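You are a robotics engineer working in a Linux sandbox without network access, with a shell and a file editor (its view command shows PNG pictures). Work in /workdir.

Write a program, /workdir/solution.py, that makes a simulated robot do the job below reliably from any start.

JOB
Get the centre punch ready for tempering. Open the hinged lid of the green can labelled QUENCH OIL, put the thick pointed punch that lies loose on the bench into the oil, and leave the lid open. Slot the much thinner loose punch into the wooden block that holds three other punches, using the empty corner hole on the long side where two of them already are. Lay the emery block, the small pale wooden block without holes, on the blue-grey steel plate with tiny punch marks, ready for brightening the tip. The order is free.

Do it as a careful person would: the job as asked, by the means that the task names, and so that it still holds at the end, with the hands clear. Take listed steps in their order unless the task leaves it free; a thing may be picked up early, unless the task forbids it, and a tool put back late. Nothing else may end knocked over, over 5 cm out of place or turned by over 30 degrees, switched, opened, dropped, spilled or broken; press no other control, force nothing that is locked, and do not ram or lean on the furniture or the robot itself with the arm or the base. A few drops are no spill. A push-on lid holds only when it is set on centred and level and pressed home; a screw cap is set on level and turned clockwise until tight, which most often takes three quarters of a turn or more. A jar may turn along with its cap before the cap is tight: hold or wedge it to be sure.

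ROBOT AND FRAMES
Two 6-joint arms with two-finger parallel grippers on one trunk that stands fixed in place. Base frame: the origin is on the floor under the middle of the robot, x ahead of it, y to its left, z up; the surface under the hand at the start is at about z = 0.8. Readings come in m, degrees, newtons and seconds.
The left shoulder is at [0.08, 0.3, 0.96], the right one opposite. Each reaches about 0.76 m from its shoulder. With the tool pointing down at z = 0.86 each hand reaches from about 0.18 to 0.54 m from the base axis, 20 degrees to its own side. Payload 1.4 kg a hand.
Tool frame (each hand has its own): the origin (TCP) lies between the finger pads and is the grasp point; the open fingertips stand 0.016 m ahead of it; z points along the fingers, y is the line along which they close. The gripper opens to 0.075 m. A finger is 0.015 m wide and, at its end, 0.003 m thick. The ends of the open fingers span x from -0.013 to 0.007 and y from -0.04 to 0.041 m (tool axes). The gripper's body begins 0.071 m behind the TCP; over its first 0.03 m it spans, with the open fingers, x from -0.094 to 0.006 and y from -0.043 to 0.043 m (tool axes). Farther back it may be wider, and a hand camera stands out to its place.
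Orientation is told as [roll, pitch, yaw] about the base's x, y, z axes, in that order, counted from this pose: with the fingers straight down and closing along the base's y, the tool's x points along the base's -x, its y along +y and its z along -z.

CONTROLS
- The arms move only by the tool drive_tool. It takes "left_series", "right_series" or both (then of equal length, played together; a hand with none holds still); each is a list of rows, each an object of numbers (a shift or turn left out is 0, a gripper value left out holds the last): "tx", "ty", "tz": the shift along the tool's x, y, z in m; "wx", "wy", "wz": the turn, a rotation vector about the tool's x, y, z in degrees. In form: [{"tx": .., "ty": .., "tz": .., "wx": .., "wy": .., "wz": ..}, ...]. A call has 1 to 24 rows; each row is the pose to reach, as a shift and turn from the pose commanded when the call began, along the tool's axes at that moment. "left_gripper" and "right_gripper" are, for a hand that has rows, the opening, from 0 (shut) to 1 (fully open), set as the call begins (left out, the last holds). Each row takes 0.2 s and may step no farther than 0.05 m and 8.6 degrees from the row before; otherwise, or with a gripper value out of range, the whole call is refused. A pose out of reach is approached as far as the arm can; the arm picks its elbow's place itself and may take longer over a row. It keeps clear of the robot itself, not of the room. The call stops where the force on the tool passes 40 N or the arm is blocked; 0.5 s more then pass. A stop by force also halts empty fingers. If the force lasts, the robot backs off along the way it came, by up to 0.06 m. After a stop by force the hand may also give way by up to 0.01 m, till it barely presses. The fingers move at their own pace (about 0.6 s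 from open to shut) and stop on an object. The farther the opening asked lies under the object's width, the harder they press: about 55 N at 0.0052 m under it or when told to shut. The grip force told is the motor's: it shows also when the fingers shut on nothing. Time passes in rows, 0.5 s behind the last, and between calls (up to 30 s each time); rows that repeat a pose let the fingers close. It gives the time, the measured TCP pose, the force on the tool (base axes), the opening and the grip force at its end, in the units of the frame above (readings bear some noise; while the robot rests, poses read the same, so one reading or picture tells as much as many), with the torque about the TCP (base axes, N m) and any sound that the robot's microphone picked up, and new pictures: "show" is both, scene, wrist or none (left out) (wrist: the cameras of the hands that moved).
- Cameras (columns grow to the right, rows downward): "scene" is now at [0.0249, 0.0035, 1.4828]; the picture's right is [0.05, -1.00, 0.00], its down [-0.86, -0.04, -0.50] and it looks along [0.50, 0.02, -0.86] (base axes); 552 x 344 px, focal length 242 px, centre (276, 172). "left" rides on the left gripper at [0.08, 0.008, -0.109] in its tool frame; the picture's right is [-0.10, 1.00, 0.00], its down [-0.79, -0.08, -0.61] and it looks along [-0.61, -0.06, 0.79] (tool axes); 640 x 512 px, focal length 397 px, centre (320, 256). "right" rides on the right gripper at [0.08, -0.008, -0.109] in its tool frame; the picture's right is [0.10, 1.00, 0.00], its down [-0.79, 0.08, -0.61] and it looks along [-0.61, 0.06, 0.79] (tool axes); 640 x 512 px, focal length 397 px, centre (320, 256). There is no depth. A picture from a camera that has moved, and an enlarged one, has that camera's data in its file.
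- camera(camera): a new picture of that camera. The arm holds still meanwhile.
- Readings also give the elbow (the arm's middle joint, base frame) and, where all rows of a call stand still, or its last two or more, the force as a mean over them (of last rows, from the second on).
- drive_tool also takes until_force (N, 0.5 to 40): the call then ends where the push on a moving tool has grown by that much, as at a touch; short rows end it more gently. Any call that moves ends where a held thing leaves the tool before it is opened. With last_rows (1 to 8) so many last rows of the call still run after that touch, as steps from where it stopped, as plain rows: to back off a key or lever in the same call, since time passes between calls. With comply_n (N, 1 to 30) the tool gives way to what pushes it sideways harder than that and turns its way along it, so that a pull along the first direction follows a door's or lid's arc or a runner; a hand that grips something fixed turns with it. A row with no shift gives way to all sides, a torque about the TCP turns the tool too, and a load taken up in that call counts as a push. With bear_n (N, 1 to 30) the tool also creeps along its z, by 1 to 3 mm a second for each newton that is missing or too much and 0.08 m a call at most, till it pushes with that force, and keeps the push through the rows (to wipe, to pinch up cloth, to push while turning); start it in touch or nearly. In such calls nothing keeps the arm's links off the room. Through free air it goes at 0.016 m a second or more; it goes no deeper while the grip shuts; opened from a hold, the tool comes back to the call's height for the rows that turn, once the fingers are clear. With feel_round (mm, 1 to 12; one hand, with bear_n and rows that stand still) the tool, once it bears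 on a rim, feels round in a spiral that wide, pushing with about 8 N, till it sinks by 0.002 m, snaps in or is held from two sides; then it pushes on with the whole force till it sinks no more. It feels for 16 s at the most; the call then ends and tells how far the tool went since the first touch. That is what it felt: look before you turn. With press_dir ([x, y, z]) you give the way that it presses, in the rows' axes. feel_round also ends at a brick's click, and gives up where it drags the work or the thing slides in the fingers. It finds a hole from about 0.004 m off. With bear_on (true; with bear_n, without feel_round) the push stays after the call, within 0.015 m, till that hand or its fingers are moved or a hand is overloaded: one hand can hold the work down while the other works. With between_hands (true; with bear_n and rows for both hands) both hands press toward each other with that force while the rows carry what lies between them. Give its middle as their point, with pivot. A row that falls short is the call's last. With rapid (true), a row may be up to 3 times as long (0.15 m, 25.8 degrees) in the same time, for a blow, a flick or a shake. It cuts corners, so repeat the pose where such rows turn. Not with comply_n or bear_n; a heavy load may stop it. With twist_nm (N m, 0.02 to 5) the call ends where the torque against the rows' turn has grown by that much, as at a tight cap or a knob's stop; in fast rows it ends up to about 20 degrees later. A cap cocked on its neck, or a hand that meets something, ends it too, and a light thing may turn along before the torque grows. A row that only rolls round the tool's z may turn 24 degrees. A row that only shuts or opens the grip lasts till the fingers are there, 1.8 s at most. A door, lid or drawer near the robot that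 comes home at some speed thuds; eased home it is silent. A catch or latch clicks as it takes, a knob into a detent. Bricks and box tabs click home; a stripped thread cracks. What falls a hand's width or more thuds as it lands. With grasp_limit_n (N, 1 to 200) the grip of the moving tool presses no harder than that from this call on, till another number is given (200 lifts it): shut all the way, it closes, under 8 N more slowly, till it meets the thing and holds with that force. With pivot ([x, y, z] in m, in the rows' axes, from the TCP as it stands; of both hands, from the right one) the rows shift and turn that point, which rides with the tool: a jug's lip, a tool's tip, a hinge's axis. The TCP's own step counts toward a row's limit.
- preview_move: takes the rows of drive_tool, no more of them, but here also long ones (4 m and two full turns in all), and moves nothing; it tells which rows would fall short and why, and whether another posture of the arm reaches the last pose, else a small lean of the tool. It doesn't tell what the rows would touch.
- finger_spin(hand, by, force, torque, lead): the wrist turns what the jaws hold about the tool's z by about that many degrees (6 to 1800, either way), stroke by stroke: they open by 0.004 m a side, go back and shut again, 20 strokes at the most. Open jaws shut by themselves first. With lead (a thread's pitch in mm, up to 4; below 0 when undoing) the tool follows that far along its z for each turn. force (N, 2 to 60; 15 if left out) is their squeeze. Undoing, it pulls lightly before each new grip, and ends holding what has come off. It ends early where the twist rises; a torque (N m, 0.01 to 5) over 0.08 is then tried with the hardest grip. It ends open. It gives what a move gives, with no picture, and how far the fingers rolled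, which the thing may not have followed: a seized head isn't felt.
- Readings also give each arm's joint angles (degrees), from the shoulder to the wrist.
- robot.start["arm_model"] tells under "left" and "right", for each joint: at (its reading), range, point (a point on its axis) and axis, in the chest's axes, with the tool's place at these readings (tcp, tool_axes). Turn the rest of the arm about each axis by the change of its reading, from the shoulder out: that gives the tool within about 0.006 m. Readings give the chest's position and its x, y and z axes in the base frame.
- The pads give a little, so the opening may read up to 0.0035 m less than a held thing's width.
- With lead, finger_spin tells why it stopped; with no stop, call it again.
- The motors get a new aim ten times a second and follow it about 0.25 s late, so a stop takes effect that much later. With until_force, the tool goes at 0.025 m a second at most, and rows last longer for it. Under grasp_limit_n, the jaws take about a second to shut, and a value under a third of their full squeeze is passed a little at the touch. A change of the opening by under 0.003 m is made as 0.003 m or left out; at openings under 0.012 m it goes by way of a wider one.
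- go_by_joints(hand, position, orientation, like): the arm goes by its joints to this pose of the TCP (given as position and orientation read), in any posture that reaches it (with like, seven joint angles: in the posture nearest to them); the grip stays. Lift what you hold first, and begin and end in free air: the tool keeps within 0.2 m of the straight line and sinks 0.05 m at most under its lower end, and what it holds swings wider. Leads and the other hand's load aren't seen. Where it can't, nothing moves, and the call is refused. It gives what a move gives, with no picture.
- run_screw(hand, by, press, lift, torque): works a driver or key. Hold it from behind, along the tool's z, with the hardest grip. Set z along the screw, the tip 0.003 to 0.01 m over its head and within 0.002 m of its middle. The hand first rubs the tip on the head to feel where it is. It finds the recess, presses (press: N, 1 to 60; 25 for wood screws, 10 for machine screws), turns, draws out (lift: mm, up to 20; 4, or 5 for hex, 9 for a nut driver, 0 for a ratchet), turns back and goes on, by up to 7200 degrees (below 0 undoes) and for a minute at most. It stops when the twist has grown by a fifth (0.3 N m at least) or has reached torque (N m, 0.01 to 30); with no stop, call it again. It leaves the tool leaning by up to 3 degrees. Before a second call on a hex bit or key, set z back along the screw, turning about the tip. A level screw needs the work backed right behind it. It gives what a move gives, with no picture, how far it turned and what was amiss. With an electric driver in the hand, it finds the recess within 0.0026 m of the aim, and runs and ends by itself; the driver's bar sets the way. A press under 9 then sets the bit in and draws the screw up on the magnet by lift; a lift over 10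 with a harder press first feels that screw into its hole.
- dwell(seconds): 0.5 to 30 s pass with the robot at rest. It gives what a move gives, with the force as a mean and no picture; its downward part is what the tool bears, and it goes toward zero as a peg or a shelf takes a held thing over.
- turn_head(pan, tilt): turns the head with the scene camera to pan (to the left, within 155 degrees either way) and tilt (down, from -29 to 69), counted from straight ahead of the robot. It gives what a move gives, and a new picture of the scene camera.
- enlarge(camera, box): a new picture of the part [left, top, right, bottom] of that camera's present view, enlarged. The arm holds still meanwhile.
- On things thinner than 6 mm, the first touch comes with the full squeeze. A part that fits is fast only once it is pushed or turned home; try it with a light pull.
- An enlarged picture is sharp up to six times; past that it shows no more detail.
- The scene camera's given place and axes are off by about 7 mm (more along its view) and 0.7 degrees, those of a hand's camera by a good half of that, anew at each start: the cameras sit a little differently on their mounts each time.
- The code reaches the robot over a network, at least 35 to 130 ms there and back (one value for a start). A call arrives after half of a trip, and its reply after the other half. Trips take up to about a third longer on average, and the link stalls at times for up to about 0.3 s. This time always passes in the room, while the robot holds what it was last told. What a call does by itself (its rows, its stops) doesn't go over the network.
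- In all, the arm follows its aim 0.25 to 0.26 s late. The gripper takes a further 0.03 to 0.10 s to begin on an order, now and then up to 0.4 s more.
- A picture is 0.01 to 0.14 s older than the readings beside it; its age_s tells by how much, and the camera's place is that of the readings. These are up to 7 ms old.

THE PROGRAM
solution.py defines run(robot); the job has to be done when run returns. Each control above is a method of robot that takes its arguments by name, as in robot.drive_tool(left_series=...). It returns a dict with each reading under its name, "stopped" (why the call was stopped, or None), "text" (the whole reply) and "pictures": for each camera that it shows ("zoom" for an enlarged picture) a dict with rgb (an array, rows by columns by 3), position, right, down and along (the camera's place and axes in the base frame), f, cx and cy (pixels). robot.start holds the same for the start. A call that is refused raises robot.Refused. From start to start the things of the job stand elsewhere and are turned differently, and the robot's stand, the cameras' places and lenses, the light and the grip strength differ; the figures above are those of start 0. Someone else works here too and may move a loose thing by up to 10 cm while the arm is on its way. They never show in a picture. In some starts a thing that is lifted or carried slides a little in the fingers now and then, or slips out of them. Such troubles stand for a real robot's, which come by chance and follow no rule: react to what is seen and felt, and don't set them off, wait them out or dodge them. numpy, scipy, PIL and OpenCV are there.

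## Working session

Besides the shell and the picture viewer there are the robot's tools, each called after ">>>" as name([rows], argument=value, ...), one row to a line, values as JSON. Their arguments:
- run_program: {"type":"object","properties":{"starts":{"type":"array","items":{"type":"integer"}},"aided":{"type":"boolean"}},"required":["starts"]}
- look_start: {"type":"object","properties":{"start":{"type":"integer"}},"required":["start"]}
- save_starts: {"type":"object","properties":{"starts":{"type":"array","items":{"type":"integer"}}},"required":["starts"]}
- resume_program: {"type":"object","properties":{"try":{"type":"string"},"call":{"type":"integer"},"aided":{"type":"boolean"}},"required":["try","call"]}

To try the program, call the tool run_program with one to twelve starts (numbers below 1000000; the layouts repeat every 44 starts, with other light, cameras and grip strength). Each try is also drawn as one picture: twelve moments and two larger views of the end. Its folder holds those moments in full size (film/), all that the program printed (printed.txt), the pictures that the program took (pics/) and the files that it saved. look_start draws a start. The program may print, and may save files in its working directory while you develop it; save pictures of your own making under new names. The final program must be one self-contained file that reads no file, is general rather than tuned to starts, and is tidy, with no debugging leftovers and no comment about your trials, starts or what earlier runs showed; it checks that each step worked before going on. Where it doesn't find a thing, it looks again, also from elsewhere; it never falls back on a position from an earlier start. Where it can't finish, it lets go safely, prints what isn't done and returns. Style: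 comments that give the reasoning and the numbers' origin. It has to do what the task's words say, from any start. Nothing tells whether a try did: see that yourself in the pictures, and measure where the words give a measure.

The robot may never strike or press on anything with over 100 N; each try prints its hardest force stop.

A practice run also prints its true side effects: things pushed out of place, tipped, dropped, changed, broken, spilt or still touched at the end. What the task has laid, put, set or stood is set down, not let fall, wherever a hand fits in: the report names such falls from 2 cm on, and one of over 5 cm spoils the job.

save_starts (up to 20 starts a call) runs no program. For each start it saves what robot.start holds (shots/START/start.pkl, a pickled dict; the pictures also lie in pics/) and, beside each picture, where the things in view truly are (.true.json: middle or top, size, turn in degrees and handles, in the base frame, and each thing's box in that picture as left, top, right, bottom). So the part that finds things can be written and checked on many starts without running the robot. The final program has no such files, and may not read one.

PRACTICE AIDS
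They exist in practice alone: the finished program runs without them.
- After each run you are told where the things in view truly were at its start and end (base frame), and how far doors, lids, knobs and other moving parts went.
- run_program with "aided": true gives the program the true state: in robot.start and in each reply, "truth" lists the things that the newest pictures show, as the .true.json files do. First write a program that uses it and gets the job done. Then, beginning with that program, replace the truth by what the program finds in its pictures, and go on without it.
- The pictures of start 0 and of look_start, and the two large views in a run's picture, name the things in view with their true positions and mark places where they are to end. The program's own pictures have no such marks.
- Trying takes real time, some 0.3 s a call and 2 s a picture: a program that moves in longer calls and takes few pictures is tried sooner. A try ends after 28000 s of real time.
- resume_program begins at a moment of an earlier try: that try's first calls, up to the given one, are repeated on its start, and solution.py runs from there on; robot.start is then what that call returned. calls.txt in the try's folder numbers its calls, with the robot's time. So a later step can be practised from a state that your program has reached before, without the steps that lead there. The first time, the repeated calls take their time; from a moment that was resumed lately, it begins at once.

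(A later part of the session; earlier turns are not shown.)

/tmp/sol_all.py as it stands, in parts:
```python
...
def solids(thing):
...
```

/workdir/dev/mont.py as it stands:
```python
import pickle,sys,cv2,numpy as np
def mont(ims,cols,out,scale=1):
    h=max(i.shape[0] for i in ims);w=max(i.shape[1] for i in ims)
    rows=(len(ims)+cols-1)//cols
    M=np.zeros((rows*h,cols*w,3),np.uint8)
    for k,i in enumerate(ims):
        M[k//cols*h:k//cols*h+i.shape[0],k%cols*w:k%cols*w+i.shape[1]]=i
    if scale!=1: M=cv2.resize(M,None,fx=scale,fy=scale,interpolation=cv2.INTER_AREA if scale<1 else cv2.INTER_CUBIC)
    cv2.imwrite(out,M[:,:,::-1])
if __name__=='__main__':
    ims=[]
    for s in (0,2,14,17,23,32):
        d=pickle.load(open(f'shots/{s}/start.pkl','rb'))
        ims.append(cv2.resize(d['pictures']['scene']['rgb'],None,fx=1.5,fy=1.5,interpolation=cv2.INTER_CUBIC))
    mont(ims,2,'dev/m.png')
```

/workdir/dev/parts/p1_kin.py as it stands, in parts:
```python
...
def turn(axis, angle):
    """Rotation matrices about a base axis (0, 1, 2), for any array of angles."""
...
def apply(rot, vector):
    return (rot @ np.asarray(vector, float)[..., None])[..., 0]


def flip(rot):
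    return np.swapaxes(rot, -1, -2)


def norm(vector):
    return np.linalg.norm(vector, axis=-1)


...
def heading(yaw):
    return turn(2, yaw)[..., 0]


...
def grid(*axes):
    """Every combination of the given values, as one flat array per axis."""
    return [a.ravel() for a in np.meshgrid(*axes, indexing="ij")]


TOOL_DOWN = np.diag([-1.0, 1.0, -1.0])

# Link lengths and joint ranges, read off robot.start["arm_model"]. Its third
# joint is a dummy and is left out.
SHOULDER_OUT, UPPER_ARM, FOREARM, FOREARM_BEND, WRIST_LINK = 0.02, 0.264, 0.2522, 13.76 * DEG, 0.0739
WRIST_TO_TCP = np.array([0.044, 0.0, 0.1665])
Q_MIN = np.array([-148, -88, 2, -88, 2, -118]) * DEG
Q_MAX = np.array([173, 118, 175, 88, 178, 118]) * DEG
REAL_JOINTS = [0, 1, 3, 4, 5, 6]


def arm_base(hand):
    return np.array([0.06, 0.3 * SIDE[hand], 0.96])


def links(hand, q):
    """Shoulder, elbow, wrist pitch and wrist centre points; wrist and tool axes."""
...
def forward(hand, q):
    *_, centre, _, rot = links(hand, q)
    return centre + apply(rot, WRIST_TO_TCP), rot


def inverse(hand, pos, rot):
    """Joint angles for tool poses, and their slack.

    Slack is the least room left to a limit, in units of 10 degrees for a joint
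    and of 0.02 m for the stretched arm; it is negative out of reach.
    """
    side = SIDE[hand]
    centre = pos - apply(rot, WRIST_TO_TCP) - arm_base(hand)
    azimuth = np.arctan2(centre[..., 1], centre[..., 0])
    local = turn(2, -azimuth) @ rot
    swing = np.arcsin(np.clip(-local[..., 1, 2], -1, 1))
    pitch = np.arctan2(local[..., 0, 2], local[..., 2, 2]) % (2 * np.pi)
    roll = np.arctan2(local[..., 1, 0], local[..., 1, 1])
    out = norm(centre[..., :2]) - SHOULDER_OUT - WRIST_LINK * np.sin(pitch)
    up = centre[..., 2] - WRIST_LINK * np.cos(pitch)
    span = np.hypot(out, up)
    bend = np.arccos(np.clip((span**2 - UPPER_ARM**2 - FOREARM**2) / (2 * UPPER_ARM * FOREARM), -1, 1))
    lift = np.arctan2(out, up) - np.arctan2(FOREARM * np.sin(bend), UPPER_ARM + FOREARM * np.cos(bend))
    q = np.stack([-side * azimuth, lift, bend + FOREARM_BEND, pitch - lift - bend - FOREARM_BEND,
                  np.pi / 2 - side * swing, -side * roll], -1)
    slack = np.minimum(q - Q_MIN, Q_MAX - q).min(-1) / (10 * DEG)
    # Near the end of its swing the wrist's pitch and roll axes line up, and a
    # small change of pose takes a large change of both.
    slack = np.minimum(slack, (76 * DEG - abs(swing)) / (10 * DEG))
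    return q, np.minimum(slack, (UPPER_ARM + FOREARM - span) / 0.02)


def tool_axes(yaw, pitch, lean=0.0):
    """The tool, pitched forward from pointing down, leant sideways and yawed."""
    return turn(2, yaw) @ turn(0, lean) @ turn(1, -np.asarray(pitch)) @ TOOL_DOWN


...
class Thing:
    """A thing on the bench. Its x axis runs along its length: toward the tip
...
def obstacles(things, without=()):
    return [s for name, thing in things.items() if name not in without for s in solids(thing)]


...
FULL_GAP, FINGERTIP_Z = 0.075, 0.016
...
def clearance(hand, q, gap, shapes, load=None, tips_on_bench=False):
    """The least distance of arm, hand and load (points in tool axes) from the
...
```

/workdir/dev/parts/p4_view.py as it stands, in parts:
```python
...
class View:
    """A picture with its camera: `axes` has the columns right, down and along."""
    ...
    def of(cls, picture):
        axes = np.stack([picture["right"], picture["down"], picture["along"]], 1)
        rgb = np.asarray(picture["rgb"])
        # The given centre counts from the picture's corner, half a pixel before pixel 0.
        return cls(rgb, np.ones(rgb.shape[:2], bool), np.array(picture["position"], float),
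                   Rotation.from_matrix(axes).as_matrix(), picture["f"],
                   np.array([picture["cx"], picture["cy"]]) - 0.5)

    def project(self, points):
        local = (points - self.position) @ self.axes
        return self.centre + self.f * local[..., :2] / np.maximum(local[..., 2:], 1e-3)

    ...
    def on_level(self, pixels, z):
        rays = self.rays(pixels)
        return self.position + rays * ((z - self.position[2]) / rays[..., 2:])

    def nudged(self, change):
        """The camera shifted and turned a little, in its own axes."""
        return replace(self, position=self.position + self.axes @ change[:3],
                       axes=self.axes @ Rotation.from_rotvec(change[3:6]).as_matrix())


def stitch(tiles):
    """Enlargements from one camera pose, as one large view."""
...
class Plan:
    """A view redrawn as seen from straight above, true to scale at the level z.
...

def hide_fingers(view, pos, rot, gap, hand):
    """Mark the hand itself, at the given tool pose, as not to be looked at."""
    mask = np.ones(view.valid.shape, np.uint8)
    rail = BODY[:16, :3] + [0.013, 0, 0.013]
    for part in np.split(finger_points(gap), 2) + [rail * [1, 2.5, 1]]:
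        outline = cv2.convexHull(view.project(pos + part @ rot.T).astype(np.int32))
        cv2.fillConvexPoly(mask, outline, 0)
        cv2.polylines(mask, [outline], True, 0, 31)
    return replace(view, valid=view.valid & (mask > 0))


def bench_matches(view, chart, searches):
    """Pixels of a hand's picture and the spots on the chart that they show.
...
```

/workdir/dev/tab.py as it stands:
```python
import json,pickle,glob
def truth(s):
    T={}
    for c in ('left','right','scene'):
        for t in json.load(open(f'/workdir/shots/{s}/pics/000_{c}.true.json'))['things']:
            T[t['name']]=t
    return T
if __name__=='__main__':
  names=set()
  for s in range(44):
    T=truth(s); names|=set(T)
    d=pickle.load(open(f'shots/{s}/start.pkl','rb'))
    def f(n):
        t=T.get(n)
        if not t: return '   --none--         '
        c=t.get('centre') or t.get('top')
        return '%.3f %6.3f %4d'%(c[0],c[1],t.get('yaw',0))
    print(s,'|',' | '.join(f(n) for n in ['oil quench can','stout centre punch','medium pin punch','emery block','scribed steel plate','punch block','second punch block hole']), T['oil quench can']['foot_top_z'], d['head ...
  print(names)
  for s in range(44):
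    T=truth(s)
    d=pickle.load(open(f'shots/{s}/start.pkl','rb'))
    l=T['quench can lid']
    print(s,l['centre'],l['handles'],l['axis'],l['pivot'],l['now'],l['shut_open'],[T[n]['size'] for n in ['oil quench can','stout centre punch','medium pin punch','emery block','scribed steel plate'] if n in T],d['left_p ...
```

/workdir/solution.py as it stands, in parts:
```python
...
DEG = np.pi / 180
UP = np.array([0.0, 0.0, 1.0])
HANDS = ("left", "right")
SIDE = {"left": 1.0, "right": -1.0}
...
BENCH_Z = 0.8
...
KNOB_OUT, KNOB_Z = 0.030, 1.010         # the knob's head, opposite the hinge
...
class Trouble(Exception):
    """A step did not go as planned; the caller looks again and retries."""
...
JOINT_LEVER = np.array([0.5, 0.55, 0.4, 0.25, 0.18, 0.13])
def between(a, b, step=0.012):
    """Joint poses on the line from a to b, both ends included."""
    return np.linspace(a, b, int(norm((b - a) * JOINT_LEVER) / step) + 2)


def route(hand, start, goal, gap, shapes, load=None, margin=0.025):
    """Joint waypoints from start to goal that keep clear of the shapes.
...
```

View /workdir/dev/m.png

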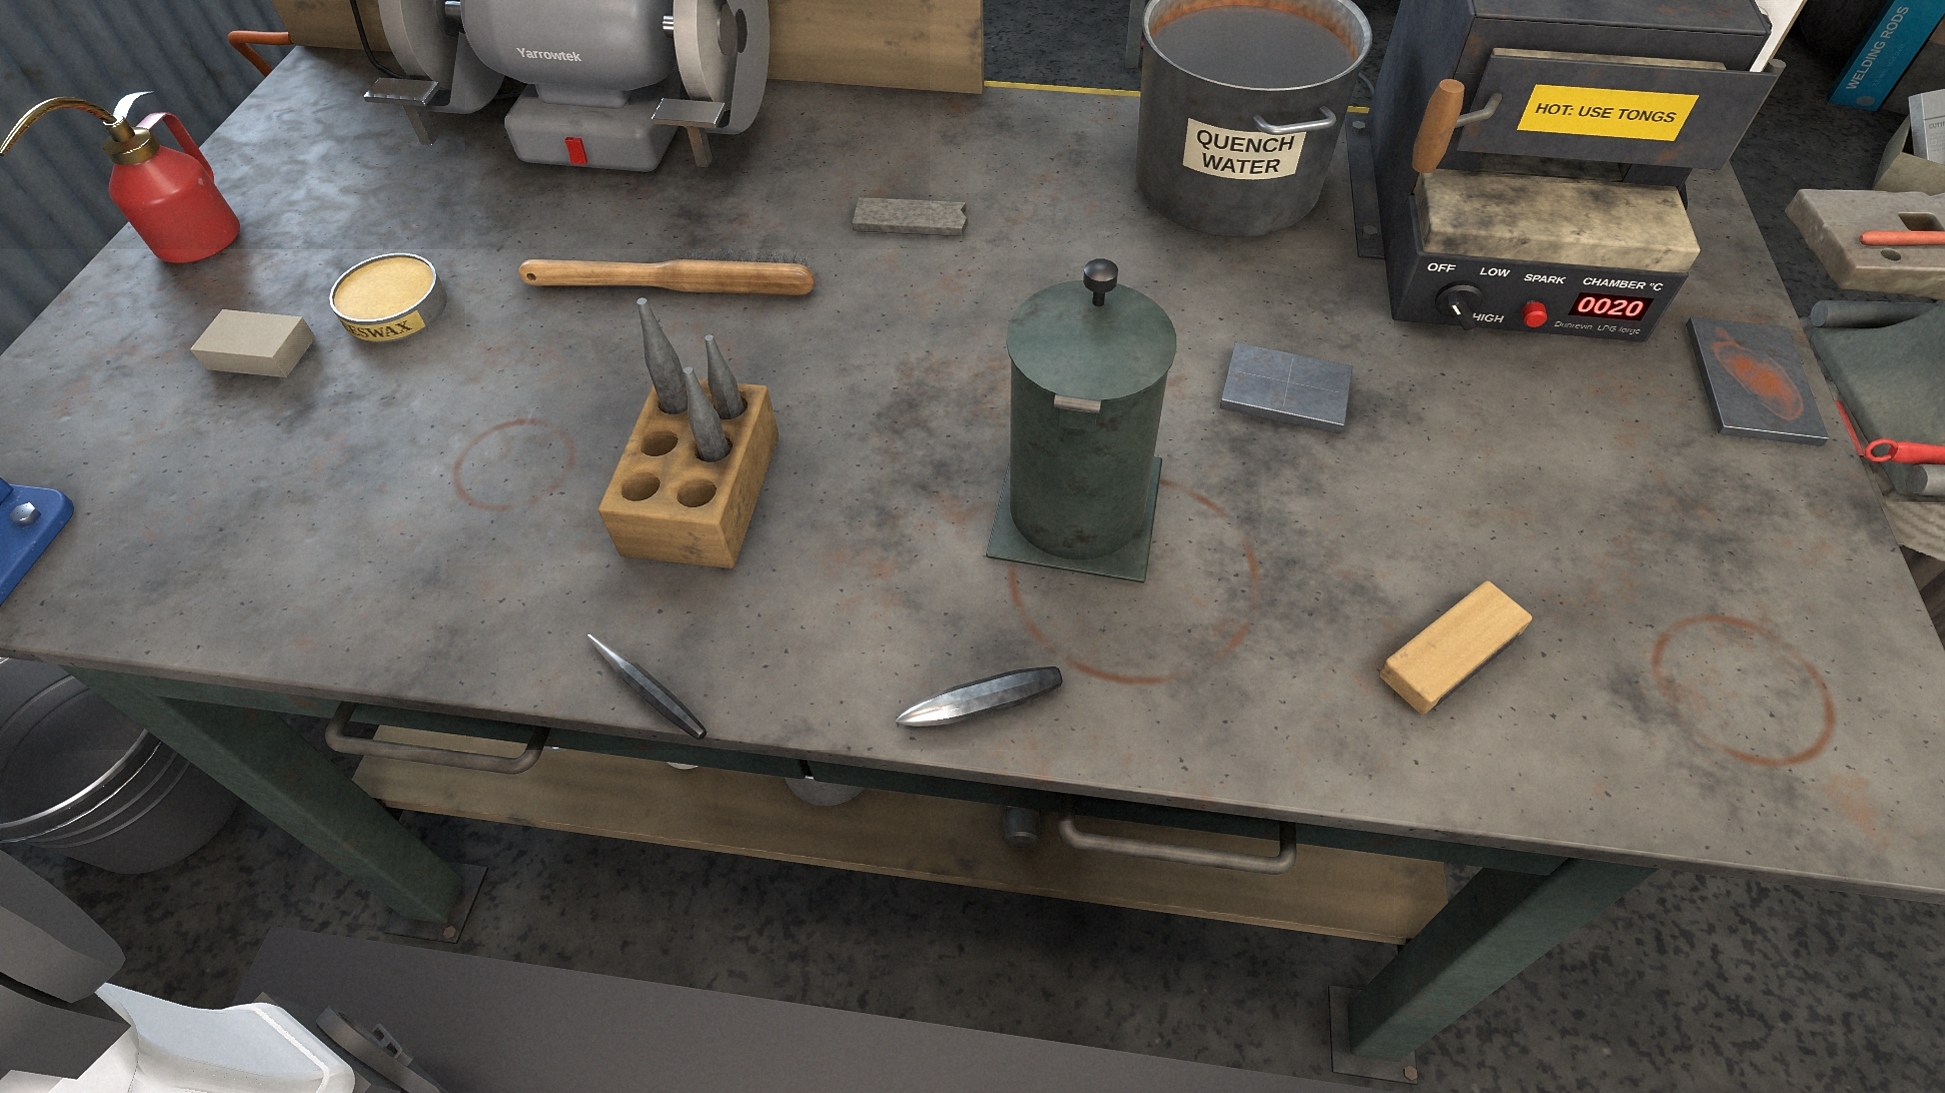

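```bash
cd /workdir/dev; df -h /workdir | tail -1; du -sh ../runs; python3 - <<'E'
import re
p='parts/p1_kin.py'; s=open(p).read()
old=s[s.index('def inverse(hand'):s.index('def tool_axes(')]
new='''def inverse(hand, pos, rot):
    """Joint angles for tool poses; out of reach the elbow comes out straight."""
    side = SIDE[hand]
    centre = pos - apply(rot, WRIST_TO_TCP) - arm_base(hand)
    azimuth = np.arctan2(centre[..., 1], centre[..., 0])
    local = turn(2, -azimuth) @ rot
    swing = np.arcsin(np.clip(-local[..., 1, 2], -1, 1))
    pitch = np.arctan2(local[..., 0, 2], local[..., 2, 2]) % (2 * np.pi)
    roll = np.arctan2(local[..., 1, 0], local[..., 1, 1])
    out = norm(centre[..., :2]) - SHOULDER_OUT - WRIST_LINK * np.sin(pitch)
    up = centre[..., 2] - WRIST_LINK * np.cos(pitch)
    bend = np.arccos(np.clip((out**2 + up**2 - UPPER_ARM**2 - FOREARM**2) / (2 * UPPER_ARM * FOREARM), -1, 1))
    lift = np.arctan2(out, up) - np.arctan2(FOREARM * np.sin(bend), UPPER_ARM + FOREARM * np.cos(bend))
    return np.stack(np.broadcast_arrays(-side * azimuth, lift, bend + FOREARM_BEND,
                                        pitch - lift - bend - FOREARM_BEND,
                                        np.pi / 2 - side * swing, -side * roll), -1)


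'''
s=s.replace(old,new)
s=s.replace('''# Link lengths and joint ranges, read off robot.start["arm_model"]. Its third
# joint is a dummy and is left out.''','''# Link lengths and joint ranges, read off robot.start["arm_model"]. Its third
# joint is a dummy and is left out. The ranges stop 8 degrees short of the
# straight elbow and 12 short of where the wrist's pitch and roll axes line up,
# since a small change of pose takes a large change of the joints there.''')
s=s.replace('''Q_MIN = np.array([-148, -88, 2, -88, 2, -118]) * DEG
Q_MAX = np.array([173, 118, 175, 88, 178, 118]) * DEG
REAL_JOINTS = [0, 1, 3, 4, 5, 6]
''','''Q_MIN = np.array([-148, -88, 22, -88, 12, -118]) * DEG
Q_MAX = np.array([173, 118, 175, 88, 168, 118]) * DEG
''')
open(p,'w').write(s)
E
cat > parts/p3_arm.py <<'E'
# ------------------------------------------------------------------ the arms

def load_moments(hand, q):
    """Level distances of the weight that shoulder, elbow and wrist hold up."""
    shoulder, elbow, pitch, centre, _, rot = links(hand, q)
    out = heading(-SIDE[hand] * q[..., 0])
    mass = centre + 0.04 * rot[..., 2]
    wrist = ((mass - pitch) * out).sum(-1)
    fore = wrist + 1.6 * ((pitch - elbow) * out).sum(-1)
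    upper = fore + 2.8 * ((elbow - shoulder) * out).sum(-1)
    zero = np.zeros_like(wrist)
    return np.stack([zero, upper, fore, wrist, zero, zero], -1)


class Arm:
    """One arm. Plans are in true joint angles; the motors read a little
    differently, and friction makes each joint stop short of its command."""

    def __init__(self, robot, hand):
        self.robot, self.hand = robot, hand
        self.offset = np.zeros(6)       # true minus read joint angles
        self.sag = np.zeros(6)          # and the part of that which grows with load
        self.mount = np.zeros(6)        # how the camera sits off its nominal place
        self.read(robot.start)
        self.aim = self.motor.copy()    # the joint angles last commanded

    def read(self, reply):
        # The pose is read more finely than the joints, so they are taken from it.
        rot = Rotation.from_euler("xyz", reply[f"{self.hand}_orientation"], degrees=True).as_matrix()
        self.motor = inverse(self.hand, np.array(reply[f"{self.hand}_position"]), rot @ TOOL_DOWN)
        self.gap = reply[f"{self.hand}_finger_gap"]
        self.force = np.array(reply[f"{self.hand}_force"])
        return reply

    def error(self, q):
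        return self.offset + self.sag * load_moments(self.hand, q)

    @property
    def q(self):
        return self.motor + self.error(self.motor)

    @property
    def pose(self):
        return forward(self.hand, self.q)

    def solve(self, pos, rot):
        """Joint angles for tool poses, and the least angle left to a joint's limit."""
        q = inverse(self.hand, pos, rot)
        motor = q - self.error(q)
        return q, np.minimum(np.minimum(motor - Q_MIN, Q_MAX - motor).min(-1), q[..., 2] - Q_MIN[2])

    def friction(self, q):
        """How far each joint trails its command in slow motion, as measured."""
        return (np.array([0.33, 0.33, 0.3, 0.5, 0.4, 0.33])
                + np.array([0, 0.6, 0.9, 0, 0, 0]) * abs(load_moments(self.hand, q))) * DEG

    def send(self, aims, **options):
        """Command these motor angles row by row; why it stopped, or None."""
        for first in range(0, len(aims), 24):
            batch = aims[first:first + 24]
            origin, axes = forward(self.hand, self.aim)
            pos, rot = forward(self.hand, batch)
            rows = np.hstack([(pos - origin) @ axes, Rotation.from_matrix(axes.T @ rot).as_rotvec(degrees=True)])
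            series = [dict(zip(("tx", "ty", "tz", "wx", "wy", "wz"), row)) for row in rows.tolist()]
            reply = self.read(self.robot.drive_tool(**{f"{self.hand}_series": series}, **options))
            self.aim = batch[-1]
            LOG.append(('send',self.hand,batch.copy(),self.motor.copy(),self.force,self.gap,reply["stopped"],reply["time"],reply["text"]))  #DEV
            if reply["stopped"] or "out of reach" in reply["text"]:
                self.aim = self.motor.copy()
                return reply["stopped"] or "out of reach"
        return None

    def follow(self, path, speed=0.2, opening=None, **options):
        """Move along joint waypoints, easing in and out; why it stopped, or None."""
        path = np.concatenate([[self.motor], path - self.error(path)])
        path = np.concatenate([between(a, b, 0.004) for a, b in zip(path, path[1:])])
        pos, rot = forward(self.hand, path)
        turned = Rotation.from_matrix(flip(rot[:-1]) @ rot[1:]).magnitude()
        # A row may turn 8.6 degrees for its 0.05 m, which makes 0.33 m to the radian.
        length = np.r_[0, np.cumsum(np.maximum(norm(np.diff(pos, axis=0)), 0.33 * turned) + 1e-9)]
        marks = [0.0]
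        while marks[-1] < length[-1]:
            left = length[-1] - marks[-1]
            marks.append(marks[-1] + min(speed * 0.2, 0.004 + marks[-1], 0.0015 + 0.45 * left))
        rows = np.stack([np.interp(marks, length, column) for column in path.T], 1)
        # Lead each joint by its friction, in the direction it is going.
        lead = np.clip((self.aim - self.motor) / self.friction(self.motor), -1, 1)
        aims = []
        for before, row in zip(rows, rows[1:]):
            lead = np.clip(lead + np.clip((row - before) / (0.1 * DEG), -1, 1), -1, 1)
            aims.append(row + lead * self.friction(row))
        if opening is not None:
            options[f"{self.hand}_gripper"] = opening / FULL_GAP
        stop = self.send(np.array(aims), **options)
        LOG.append(('follow',self.hand,rows[-1].copy(),self.motor.copy(),lead.copy(),self.aim.copy(),speed,stop))  #DEV
        return stop

    def line(self, pos, rot):
        """Joint waypoints that take the tool straight to a pose."""
        start, axes = self.pose
        share = np.linspace(0, 1, int(norm(pos - start) / 0.01) + 2)[1:, None]
        swing = Rotation.from_matrix(axes.T @ rot).as_rotvec()
        q, slack = self.solve(start + share * (pos - start), axes @ Rotation.from_rotvec(share * swing).as_matrix())
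        if slack.min() < -1.5 * DEG:
            raise Trouble(f"out of the {self.hand} arm's reach")
        return q

    def resync(self):
        """After a stop the commanded pose is not known; set it outright."""
        pos, rot = forward(self.hand, self.motor)
        like = np.insert(self.motor / DEG, 2, 0.0)
        try:
            reply = self.robot.go_by_joints(
                hand=self.hand, position=pos.tolist(), like=like.tolist(),
                orientation=Rotation.from_matrix(rot @ TOOL_DOWN).as_euler("xyz", degrees=True).tolist())
        except self.robot.Refused:
            return
        self.aim = self.motor.copy()
        self.read(reply)

    def grip(self, opening, force=200):
        """Set the fingers with the arm standing still."""
        self.send(np.array([self.aim]), grasp_limit_n=force, **{f"{self.hand}_gripper": opening / FULL_GAP})

    def look(self):
        """The hand camera's view, placed by the calibration, the hand masked out."""
        view = View.of(self.read(self.robot.camera(camera=self.hand))["pictures"][self.hand])
        position, axes = camera_pose(self.hand, self.q, self.mount)
        return hide_fingers(replace(view, position=position, axes=axes), *self.pose, self.gap)


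def camera_pose(hand, q, mount):
    """Place and axes of a hand's camera. The nominal ones are those of robot.start."""
    nominal = turn(2, -174.41 * DEG * SIDE[hand]) @ turn(1, 37.74 * DEG) @ turn(2, -90 * DEG)
    pos, rot = forward(hand, q)
    return (pos + apply(rot, np.array([0.08, 0.0078 * SIDE[hand], -0.109]) + mount[:3]),
            rot @ nominal @ Rotation.from_rotvec(mount[3:]).as_matrix())


E
sed -i 's/def hide_fingers(view, pos, rot, gap, hand):/def hide_fingers(view, pos, rot, gap):/' parts/p4_view.py
cat > parts/p5_calib.py <<'E'
# --------------------------------------------------------------- calibration

@dataclass
class Sighting:
    """Spots of bench in a hand's picture (as tangents from the camera's axis)
    and in the head camera's chart (as pixels), with the motor angles."""
    hand: str
    motor: np.ndarray
    tangents: np.ndarray
    chart_pixels: np.ndarray


def calibrate(head, arms, sightings):
    """Fit each arm's errors to the sightings; the head camera's error.

    Each unknown is weighed by how far off it is said to be: the head camera by
    5 mm and 0.5 degrees, a hand's camera by 3 mm and 0.3 degrees, a joint by 4
    degrees. The sag is as measured. Beyond that each sighting may be off by
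    0.2 degrees a joint, and each spot by 0.7 pixels of a hand's camera.
    """
    usual_sag = np.array([0, 0.5, 1.8, 1.7, 0, 0]) * DEG
    arm_spread = np.r_[[0.003] * 3, [0.3 * DEG] * 3, [4 * DEG] * 6, np.array([0, 0.6, 1.2, 2, 0, 0]) * DEG]
    head_spread = np.r_[[0.005] * 3, [0.5 * DEG] * 3]
    groups = {}
    for hand in HANDS:
        own = [s for s in sightings if s.hand == hand]
        if own:
            motor = np.array([s.motor for s in own])
            groups[hand] = (motor, load_moments(hand, motor), np.array([s.tangents for s in own]),
                            np.array([s.chart_pixels for s in own]))
    cuts = np.cumsum([6] + [18 + 6 * len(group[0]) for group in groups.values()])

    def unpack(x):
        first, *rest, _ = np.split(x, cuts)
        per_arm = [(*np.split(part[:18] * arm_spread, 3), part[18:].reshape(-1, 6) * 0.2 * DEG) for part in rest]
        return first * head_spread, zip(groups, per_arm)

    def misfit(x):
        head_error, per_arm = unpack(x)
        chart, out = head.nudged(head_error), [x]
        for hand, (mount, offset, sag, stray) in per_arm:
            motor, moments, tangents, chart_pixels = groups[hand]
            position, axes = camera_pose(hand, motor + offset + (usual_sag + sag) * moments + stray, mount)
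            local = (chart.on_level(chart_pixels, BENCH_Z) - position[:, None]) @ axes
            out.append(((local[..., :2] / local[..., 2:] - tangents) * 397 / 0.7).ravel())
        return np.concatenate(out)

    # First plainly, then so that a false sighting cannot pull the rest along.
    x = least_squares(misfit, np.zeros(cuts[-1]), max_nfev=8).x
    x = least_squares(misfit, x, loss="cauchy", f_scale=3, max_nfev=8).x
    head_error, per_arm = unpack(x)
    for hand, (mount, offset, sag, _) in per_arm:
        arms[hand].mount, arms[hand].offset, arms[hand].sag = mount, offset, usual_sag + sag
    LOG.append(('calib',x.copy(),cuts,list(groups)))  #DEV
    return head_error


def viewpoints(arm, count, shapes, room, centre, spread, seed):
    """Unlike poses, `room` clear of everything, from which the hand's camera
    looks down on the bench within `spread` (x, y) of `centre`."""
    rng = np.random.default_rng(seed)
    n = 4000
    rot = tool_axes(rng.uniform(-2.3, 2.3, n), rng.uniform(-0.5, 0.9, n), rng.uniform(-0.5, 0.5, n))
    # The fingers hide the picture's lower part; the free part's middle is 19 degrees off the tool's z.
    gaze = apply(rot, [-0.33, 0, 0.94])
    spot = np.c_[centre[:2] + spread * rng.uniform(-1, 1, (n, 2)), np.full(n, BENCH_Z)]
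    pos = spot - rng.uniform(0.22, 0.45, (n, 1)) * gaze - apply(rot, [0.08, 0, -0.109])
    q, slack = arm.solve(pos, rot)
    # The arm keeps to its own side of the trunk.
    usable = (slack > 8 * DEG) & (gaze[:, 2] < -0.55) & (q[:, 0] < 50 * DEG) & (q[:, 2] < 135 * DEG)
    q = q[usable]
    q = q[clearance(arm.hand, q, FULL_GAP, shapes) > room]
    chosen = [arm.q]
    for _ in range(min(count, len(q))):
        chosen.append(q[norm(q[:, None] - chosen).min(1).argmax()])
    tour = [chosen.pop(0)]
    while chosen:
        tour.append(chosen.pop(int(np.argmin(norm((np.array(chosen) - tour[-1]) * JOINT_LEVER)))))
    return tour[1:]


E
cat > parts/p8_shop.py <<'E'
# ------------------------------------------------------------------- the job

# Swung out to the side, the arm leaves the head camera a free view of the bench.
PARK = np.array([-65, -10, 100, 50, 90, 0]) * DEG
HEAD_PAN, HEAD_TILT = 5, 52


class Job:
    def __init__(self, robot):
        self.robot = robot
        self.arms = {hand: Arm(robot, hand) for hand in HANDS}
        self.things = {}
        self.sightings = []
        self.head_error = np.zeros(6)

    # Looking

    def head_tiles(self, points):
        """Enlargements of the head camera that cover these points, as one view."""
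        size = np.array(self.head.rgb.shape[1::-1])
        pixels = np.clip(self.head.project(points), 0, size - 1)
        # A focal length of 1150 px gives about 1.3 px to the millimetre on the bench.
        tile = np.round(size * self.head.f / 1150).astype(int)
        low, high = pixels.min(0), pixels.max(0)
        counts = np.ceil((high - low + 1) / (tile - 2)).astype(int)
        steps = [np.linspace(a, b - t, n) if n > 1 else [(a + b - t) / 2] for a, b, t, n in zip(low, high, tile, counts)]
        tiles = []
        for corner in itertools.product(*steps):
            corner = np.clip(np.round(corner), 0, size - tile).astype(int)
            if ((pixels >= corner) & (pixels <= corner + tile)).all(1).any():
                reply = self.robot.enlarge(camera="scene", box=np.r_[corner, corner + tile].tolist())
                tiles.append(reply["pictures"]["zoom"])
        return stitch(tiles)

    def take_chart(self):
        x, y, z = grid(np.arange(0.25, 0.86, 0.03), np.arange(-0.45, 0.65, 0.03), [BENCH_Z, KNOB_Z])
        wanted = (z == BENCH_Z) | ((x > 0.4) & (x < 0.8) & (y > -0.15) & (y < 0.55))
        self.chart = self.head_tiles(np.c_[x, y, z][wanted])

    def sight(self, arm):
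        """A look with the hand's camera, which also adds to the calibration."""
        view = arm.look()
        chart = self.chart.nudged(self.head_error)
        known = sum(s.hand == arm.hand for s in self.sightings) >= 3
        searches = ((12, 16), (4, 12)) if known else ((40, 24), (8, 16), (4, 12))
        match = bench_matches(view, Plan(chart, BENCH_Z, 0.001), searches)
        LOG.append(('sight',arm.hand,arm.q,arm.gap,pack(view),match and (len(match[0]),match[2]),truth_now(self.robot)))  #DEV
        if match is None:
            return view
        pixels, points, change = match
        some = np.linspace(0, len(pixels) - 1, 30).astype(int)
        self.sightings.append(Sighting(arm.hand, arm.motor, (pixels[some] - view.centre) / view.f,
                                       chart.project(points[some])))
        return view.nudged(change)

    def recalibrate(self):
        if self.sightings:
            self.head_error = calibrate(self.chart, self.arms, self.sightings)

    # Moving

    def travel(self, arm, goal, shapes, margin=0.025, load=None, speed=0.2):
        stop = arm.follow(route(arm.hand, arm.q, goal, arm.gap, shapes, load, margin)[1:], speed)
        if stop:
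            raise Trouble(f"the {arm.hand} arm was stopped on its way: {stop}")

    def park(self, arm):
        self.travel(arm, PARK, obstacles(self.things))

    def rise(self, arm):
        """From the start, straight up with open fingers, then up at the shoulder and aside."""
        pos, rot = arm.pose
        q, slack = arm.solve(pos + np.linspace(0.01, 0.05, 5)[:, None] * UP, rot)
        q = q[np.logical_and.accumulate(slack > 2 * DEG)]
        if len(q):
            arm.follow(q, 0.15)
        top = arm.q - np.array([0, 25, 0, 0, 0, 0]) * DEG
        arm.follow(top[None], 0.15, opening=0.0)
        arm.follow(np.array([np.r_[top[0], PARK[1:]], PARK]), opening=FULL_GAP)
        arm.resync()

    def calibrate_arms(self):
        """The first views keep well clear, as the hand may be 4 cm from where it is read."""
        edge = self.things["rack"].x - 0.2
        for arm in self.arms.values():
            centre = np.array([edge + 0.22, 0.08 + 0.14 * SIDE[arm.hand]])
            for seed, (count, room) in enumerate(((3, 0.08), (6, 0.04))):
                shapes = obstacles(self.things)
                for q in viewpoints(arm, count, shapes, room, centre, np.array([0.12, 0.24]), seed):
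                    try:
                        self.travel(arm, q, shapes, margin=0.8 * room)
                    except Trouble:
                        continue
                    self.sight(arm)
                self.recalibrate()
            self.park(arm)

    def prepare(self):
        for arm in self.arms.values():
            self.rise(arm)
        self.head = View.of(self.robot.turn_head(pan=HEAD_PAN, tilt=HEAD_TILT)["pictures"]["scene"])
        self.take_chart()
        self.things = dev_things(self.robot)  #DEV
        LOG.append(('chart',pack(self.chart),dict(TRUTH)))  #DEV
        self.calibrate_arms()

E
cat > devlib.py <<'E'

import pickle
LOG=[]; TRUTH={}
class Spy:
    def __init__(s,r): s.r=r; s.start=r.start; s.Refused=r.Refused; s.n=0; s.note(r.start)
    def note(s,rep):
        for t in rep.get('truth') or []: TRUTH[t['name']]=t
        return rep
    def __getattr__(s,name):
        def f(**k):
            s.n+=1
            return s.note(getattr(s.r,name)(**k))
        return f
def truth_now(robot): return dict(TRUTH)
def pack(v):
    return dict(jpg=cv2.imencode('.png',v.rgb)[1],valid=np.packbits(v.valid),position=v.position,axes=v.axes,f=v.f,centre=v.centre)
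def unpack_view(d):
    rgb=cv2.imdecode(d['jpg'],1)
    return View(rgb,np.unpackbits(d['valid'])[:rgb.shape[0]*rgb.shape[1]].reshape(rgb.shape[:2])>0,d['position'],d['axes'],d['f'],d['centre'])
def things_from(T):
    W={}
    for k,n in (('thin','medium pin punch'),('thick','stout centre punch'),('emery','emery block'),('plate','scribed steel plate')):
        if n in T: W[k]=Thing(k,*T[n]['centre'][:2],T[n]['yaw']*DEG)
    if 'oil quench can' in T: W['can']=Thing('can',*T['oil quench can']['centre'][:2],(T['oil quench can']['yaw']-90)*DEG,T['quench can lid']['now']*DEG if 'quench can lid' in T else 0.0)
    if 'punch block' in T: W['rack']=Thing('rack',*T['punch block']['centre'][:2],(T['punch block']['yaw']+90)*DEG,-1.0)
    return W
def dev_things(robot): return things_from(TRUTH)
def save_state(job,path):
    pickle.dump(dict(arms={h:{k:getattr(a,k) for k in ('offset','sag','mount','aim')} for h,a in job.arms.items()},chart=pack(job.chart),head=pack(job.head),head_error=job.head_error,
       sightings=[vars(s) for s in job.sightings],things={k:vars(t) for k,t in job.things.items()},truth=dict(TRUTH),n=job.robot.n),open(path,'wb'))
def load_state(job,path):
    d=pickle.load(open(path,'rb'))
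    for h,a in job.arms.items(): vars(a).update(d['arms'][h])
    job.chart=unpack_view(d['chart']); job.head=unpack_view(d['head']); job.head_error=d['head_error']
    job.sightings=[Sighting(**s) for s in d['sightings']]; job.things={k:Thing(**t) for k,t in d['things'].items()}; TRUTH.update(d['truth'])
np.set_printoptions(suppress=True,linewidth=200,precision=3)
E
cat > common.py <<'E'
import sys,glob,json,pickle,time
sys.path.insert(0,'/workdir/dev')
import numpy as np
def source():
    return ''.join(open(f).read() for f in sorted(glob.glob('/workdir/dev/parts/p*.py'))+['/workdir/dev/devlib.py'])
import os
_n='sol_all_%d'%os.getpid()
open(f'/tmp/{_n}.py','w').write(source())
sys.path.insert(0,'/tmp'); sys.dont_write_bytecode=True
exec(f'from {_n} import *'); SOL=sys.modules[_n]; os.remove(f'/tmp/{_n}.py')
from tab import truth
from mont import mont
def layout(s): return things_from(truth(s%44))
class FakeRobot:
    def __init__(s,n=0): s.start=pickle.load(open(f'/workdir/shots/{n}/start.pkl','rb'))
E
cat > m_prep.py <<'E'
def run(robot):
    robot=Spy(robot); job=Job(robot)
    try:
        job.prepare()
        save_state(job,'state.pkl')
        print('calls',robot.n,'head',job.head_error*[1e3,1e3,1e3,57,57,57],len(job.sightings))
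        for a in job.arms.values(): print(a.offset/DEG,a.sag/DEG,a.mount*[1e3,1e3,1e3,57,57,57])
    finally:
        pickle.dump(LOG,open('log.pkl','wb'))
E
cat > build.sh <<'E'
#!/bin/sh
cd /workdir/dev; cat parts/p*.py devlib.py $1 > ../solution.py; python3 -m py_compile ../solution.py && rm -rf ../__pycache__
E
chmod +x build.sh; ./build.sh m_prep.py
cat > t8.py <<'E'
from common import *
for s in (0,2,17,32):
    W=layout(s); sh=obstacles(W)
    for h in HANDS:
        a=Arm(FakeRobot(s),h); a.motor=PARK.copy(); edge=W['rack'].x-0.2
        t=time.time()
        for seed,(c,room) in enumerate(((3,0.08),(6,0.04))):
            V=viewpoints(a,c,sh,room,np.array([edge+0.22,0.08+0.14*SIDE[h]]),np.array([0.12,0.24]),seed)
            for q in V:
                r=route(h,a.q,q,FULL_GAP,sh,None,0.8*room); a.motor=q
                if s==0: print(h,(q/DEG).round(),forward(h,q)[0],len(r))
        print(s,h,time.time()-t)
E
python3 t8.py
```

```text
/dev/vda        252G  1.8G   80G   3% /
213M	../runs
left [  13.   17.   73.   75.   71. -109.] [0.463 0.192 1.041] 2
left [ 50.   4.  99.  54. 113.   7.] [0.325 0.078 1.   ] 2
left [ 18.  21.  67.  76. 114. 108.] [0.484 0.194 1.041] 2
left [ 38.  29.  68.  77. 127.  30.] [0.413 0.129 0.996] 2
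left [ 42.  20.  89.  55. 119. -66.] [0.434 0.122 0.986] 2
left [ 10. -27. 132.  38.  84.  20.] [0.311 0.223 0.971] 2
left [ -20.  -11.  119.   55.   54. -102.] [0.361 0.34  0.978] 2
left [-40.  19.  92.  70.  59.  54.] [0.387 0.42  0.979] 2
left [-16.  52.  40.  64.  79. -26.] [0.58  0.434 0.937] 2
0 left 0.14048504829406738
right [ 33.   1. 122.  22.  77. -62.] [ 0.384 -0.09   0.93 ] 2
right [ 48.  13.  81.  67. 116. 110.] [ 0.373 -0.012  1.039] 2
right [ 14.  47.  44.  76. 105. -93.] [ 0.576 -0.258  0.974] 11
right [13. 34. 72. 52. 56. -6.] [ 0.488 -0.107  0.953] 2
right [ 22.  52.  41.  76. 123.  60.] [ 0.546 -0.167  0.939] 2
right [ 43.   5. 115.  44. 123.  40.] [ 0.336 -0.132  0.926] 2
right [ 29.  17. 113.  23.  81. -89.] [ 0.449 -0.101  0.887] 2
right [-16.  10. 130.  11.  72. 101.] [ 0.452 -0.318  0.884] 11
right [-10. -39. 132.  53.  75. -28.] [ 0.265 -0.314  0.992] 8
0 right 0.33675122261047363
2 left 0.28948402404785156
2 right 0.17925643920898438
17 left 0.4357571601867676
17 right 0.21070051193237305
32 left 0.570232629776001
32 right 0.14990496635437012
```

>>> run_program(starts=[0], aided=true)

```text
start 0: the program crashed; ended at 30 s after 24 calls; force stops 0; side effects: none; picture: runs/011_start0/film.png
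truly, at the start (base frame, m): quench can lid middle [0.556, 0.017, 0.986], turned to -0.0 degrees (shut 0.0, open 105.0); stout centre punch middle [0.377, 0.068, 0.811], turned 115.0 degrees; oil quench can middle [0.554, 0.017, 0.89], turned 86.0 degrees; medium pin punch middle [0.359, 0.298, 0.807], turned 58.0 degrees; second punch block hole top [0.488, 0.289, 0.812], turned -90.0 degrees; emery block middle [0.46, -0.255, 0.811], turned 135.0 degrees; scribed steel plate middle [0.699, -0.146, 0.806], turned 81.0 degrees; medium flat-nosed punch middle [0.53, 0.289, 0.877], turned -7.0 degrees; punch block middle [0.53, 0.31, 0.83], turned -90.0 degrees; short flat-nosed punch middle [0.572, 0.289, 0.872], turned -18.0 degrees; long flat-nosed punch middle [0.572, 0.331, 0.887], turned -17.0 degrees; punch drawer middle [0.52, 0.489, 0.692], slid to 0.0 (shut 0.0, open 0.33); abrasives drawer middle [0.52, -0.08, 0.692], slid to 0.0 (shut 0.0, open 0.33); wire brush middle [0.767, 0.409, 0.814], turned -86.0 degrees; forge gas knob middle [0.787, -0.288, 0.835], turned to 0.0 degrees (shut 0.0, open 160.0); rusty steel plate middle [0.76, -0.535, 0.805], turned -2.0 degrees
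truly, at the end (base frame, m): quench can lid middle [0.556, 0.017, 0.986], turned to -0.0 degrees (shut 0.0, open 105.0); stout centre punch middle [0.377, 0.068, 0.811], turned 115.0 degrees; oil quench can middle [0.554, 0.017, 0.89], turned 86.0 degrees; medium pin punch middle [0.359, 0.298, 0.807], turned 58.0 degrees; second punch block hole top [0.488, 0.289, 0.812], turned -90.0 degrees; emery block middle [0.46, -0.255, 0.811], turned 135.0 degrees; scribed steel plate middle [0.699, -0.146, 0.806], turned 81.0 degrees; medium flat-nosed punch middle [0.53, 0.289, 0.877], turned -7.0 degrees; long flat-nosed punch middle [0.572, 0.331, 0.887], turned -17.0 degrees; punch block middle [0.53, 0.31, 0.83], turned -90.0 degrees; wire brush middle [0.767, 0.409, 0.814], turned -86.0 degrees; abrasives drawer middle [0.52, -0.08, 0.692], slid to 0.0 (shut 0.0, open 0.33)
truly, parts that move: quench can lid turns from 0 (shut) to 105 (open) degrees: -0 at the start, -0 to -0 on the way, -0 at the end; punch drawer slides from 0 (shut) to 330 (open) mm: 0 at the start, 0 to 0 on the way, 0 at the end; abrasives drawer slides from 0 (shut) to 330 (open) mm: 0 at the start, 0 to 0 on the way, 0 at the end; forge gas knob turns from 0 (shut) to 160 (open) degrees: 0 at the start, 0 to 0 on the way, 0 at the end; vice jaw slides from 0 (shut) to 80 (open) mm: 0 at the start, 0 to 0 on the way, 0 at the end; vice screw bar turns from 0 (shut) to 200 (open) degrees: 0 at the start, 0 to 0 on the way, 0 at the end
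Traceback (most recent call last):
  File "solution.py", line 876, in run
    job.prepare()
    ~~~~~~~~~~~^^
  File "solution.py", line 835, in prepare
    self.calibrate_arms()
    ~~~~~~~~~~~~~~~~~~~^^
  File "solution.py", line 824, in calibrate_arms
    self.sight(arm)
    ~~~~~~~~~~^^^^^
  File "solution.py", line 772, in sight
    view = arm.look()
  File "solution.py", line 489, in look
    view = View.of(self.read(self.robot.camera(camera=self.hand))["pictures"][self.hand])
                   ~~~~~~~~~^^^^^^^^^^^^^^^^^^^^^^^^^^^^^^^^^^^^^
  File "solution.py", line 391, in read
    rot = Rotation.from_euler("xyz", reply[f"{self.hand}_orientation"], degrees=True).as_matrix()
                                     ~~~~~^^^^^^^^^^^^^^^^^^^^^^^^^^^^
KeyError: 'left_orientation'
```

```bash
cd /workdir/dev; python3 - <<'E'
p='parts/p3_arm.py'; s=open(p).read()
s=s.replace('''        view = View.of(self.read(self.robot.camera(camera=self.hand))["pictures"][self.hand])
''','''        view = View.of(self.robot.camera(camera=self.hand)["pictures"][self.hand])
        # The camera's given pose is the newest reading of the arm.
        at, axes = camera_mount(self.hand)
        rot = view.axes @ axes.T
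        self.motor = inverse(self.hand, view.position - rot @ at, rot)
''')
old=s[s.index('def camera_pose'):]
s=s.replace(old,'''def camera_mount(hand):
    """Place and axes of a hand's camera in tool axes, as robot.start gives them."""
    return (np.array([0.08, 0.0078 * SIDE[hand], -0.109]),
            turn(2, -174.41 * DEG * SIDE[hand]) @ turn(1, 37.74 * DEG) @ turn(2, -90 * DEG))


def camera_pose(hand, q, mount):
    at, axes = camera_mount(hand)
    pos, rot = forward(hand, q)
    return pos + apply(rot, at + mount[:3]), rot @ axes @ Rotation.from_rotvec(mount[3:]).as_matrix()


''')
open(p,'w').write(s)
E
./build.sh m_prep.py
```

```text
(no output)
```

>>> run_program(starts=[0], aided=true)

```text
start 0: the program ran to its end; ended at 146 s after 68 calls; force stops 0; side effects: none; picture: runs/012_start0/film.png
truly, at the start (base frame, m): quench can lid middle [0.556, 0.017, 0.986], turned to -0.0 degrees (shut 0.0, open 105.0); stout centre punch middle [0.377, 0.068, 0.811], turned 115.0 degrees; oil quench can middle [0.554, 0.017, 0.89], turned 86.0 degrees; medium pin punch middle [0.359, 0.298, 0.807], turned 58.0 degrees; second punch block hole top [0.488, 0.289, 0.812], turned -90.0 degrees; emery block middle [0.46, -0.255, 0.811], turned 135.0 degrees; scribed steel plate middle [0.699, -0.146, 0.806], turned 81.0 degrees; medium flat-nosed punch middle [0.53, 0.289, 0.877], turned -7.0 degrees; punch block middle [0.53, 0.31, 0.83], turned -90.0 degrees; short flat-nosed punch middle [0.572, 0.289, 0.872], turned -18.0 degrees; long flat-nosed punch middle [0.572, 0.331, 0.887], turned -17.0 degrees; punch drawer middle [0.52, 0.489, 0.692], slid to 0.0 (shut 0.0, open 0.33); abrasives drawer middle [0.52, -0.08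, 0.692], slid to 0.0 (shut 0.0, open 0.33); wire brush middle [0.767, 0.409, 0.814], turned -86.0 degrees; forge gas knob middle [0.787, -0.288, 0.835], turned to 0.0 degrees (shut 0.0, open 160.0); rusty steel plate middle [0.76, -0.535, 0.805], turned -2.0 degrees
truly, at the end (base frame, m): quench can lid middle [0.556, 0.017, 0.986], turned to -0.0 degrees (shut 0.0, open 105.0); stout centre punch middle [0.377, 0.068, 0.811], turned 115.0 degrees; oil quench can middle [0.554, 0.017, 0.89], turned 86.0 degrees; medium pin punch middle [0.359, 0.298, 0.807], turned 58.0 degrees; second punch block hole top [0.488, 0.289, 0.812], turned -90.0 degrees; emery block middle [0.385, -0.226, 0.811], turned 134.0 degrees; scribed steel plate middle [0.699, -0.146, 0.806], turned 81.0 degrees; vice screw bar middle [0.265, 0.875, 0.846], turned to 0.0 degrees (shut 0.0, open 200.0); vice jaw middle [0.34, 0.875, 0.87], slid to 0.0 (shut 0.0, open 0.08)
truly, parts that move: quench can lid turns from 0 (shut) to 105 (open) degrees: -0 at the start, -0 to -0 on the way, -0 at the end; punch drawer slides from 0 (shut) to 330 (open) mm: 0 at the start, 0 to 0 on the way, 0 at the end; abrasives drawer slides from 0 (shut) to 330 (open) mm: 0 at the start, 0 to 0 on the way, 0 at the end; forge gas knob turns from 0 (shut) to 160 (open) degrees: 0 at the start, 0 to 0 on the way, 0 at the end; vice jaw slides from 0 (shut) to 80 (open) mm: 0 at the start, 0 to 0 on the way, 0 at the end; vice screw bar turns from 0 (shut) to 200 (open) degrees: 0 at the start, 0 to 0 on the way, 0 at the end; bench grinder switch turns from -7 (shut) to 7 (open) degrees: -7 at the start, -7 to -7 on the way, -7 at the end; spark button slides from 0 (shut) to 6 (open) mm: -0 at the start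, -0 to -0 on the way, -0 at the end
calls 68 head [ 6.764  2.097 -2.508 -0.288 -0.369  0.284] 18
[ 0.076 -0.399 -0.147 -0.126  0.565  1.951] [0.    0.415 1.863 1.135 0.    0.   ] [ 0.697 -2.15   3.49   0.09  -0.49  -0.272]
[ 1.765 -0.115 -0.602  0.73   3.577 -5.328] [0.    0.289 1.918 1.358 0.    0.   ] [ 1.273 -1.266 -0.052 -0.186 -0.016 -0.012]
```

```bash
cd /workdir/dev; cat > t9.py <<'E'
from common import *
L=pickle.load(open('/workdir/runs/012_start0/log.pkl','rb'))
W=layout(0); sh=solids(W['emery'])
best=1
for e in L:
    if e[0]=='send':
        best=min(best,clearance(e[1],e[2],FULL_GAP,sh,tips_on_bench=True).min())
print('least room to emery/bench',best)
E_=[(e[3]-e[2])/DEG*np.sign(e[4]) for e in L if e[0]=='follow']
print('overshoot mean',np.mean(E_,0),'std',np.std(E_,0))
print([e[5] and e[5][0] for e in L if e[0]=='sight'])
c=[e for e in L if e[0]=='calib'][-1]; x,cuts=c[1],c[2]
print(x[cuts[0]+18:cuts[1]].reshape(-1,6).std(0)*0.2,x[cuts[1]+18:].reshape(-1,6).std(0)*0.2)
print([e[8] for e in L if e[0]=='send'][5])
E
python3 t9.py; ls ../runs/012_start0; tail -3 ../runs/012_start0/calls.txt | cut -c1-200
```

```text
least room to emery/bench 0.02512931008036018
overshoot mean [0.081 0.23  0.422 0.298 0.088 0.018] std [0.108 0.224 0.186 0.155 0.205 0.173]
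[94, 183, 91, 133, 138, 189, 110, 117, 118, 88, 151, 232, 212, 113, 151, 173, 192, 205]
[0.143 0.083 0.028 0.064 0.209 0.061] [0.105 0.191 0.063 0.063 0.383 0.154]
time: 18.3
left_position: [0.2039, 0.6066, 1.0677]
left_orientation: [-0.3, -40.5, 65.4]
left_force: [1.8, -0.4, -1.2]
left_ft_torque: [-0.02, -0.04, 0.0]
left_finger_gap: 0.0749
left_grip_force: 0.1
left_joint angles: [-64.9, -10.7, 0.0, 100.8, 49.4, 90.0, 0.4]
left_elbow: [0.0481, 0.274, 1.219]
right_position: [0.2025, -0.6091, 1.0689]
right_orientation: [-0.3, -40.6, -65.6]
right_force: [0.5, -1.1, 2.0]
right_ft_torque: [-0.07, -0.05, -0.04]
right_finger_gap: 0.0749
right_grip_force: 0.1
right_joint angles: [-65.0, -10.3, 0.0, 100.2, 49.5, 90.7, 0.5]
right_elbow: [0.048, -0.2749, 1.2199]
right joints allow a turn about the tool's z of: [120.0, -120.0]
chest position: [0.0, 0.0, 0.9598]
chest axes: [[1.0, 0.0, 0.0], [0.0, 1.0, 0.0], [0.0, 0.0, 1.0]]
head pan, tilt: [2.8, 59.7]
calls.txt
film
film.png
log.pkl
pics
printed.txt
solution.py
state.pkl
66 140.8 s drive_tool
67 140.8 s camera
68 146.4 s drive_tool
```

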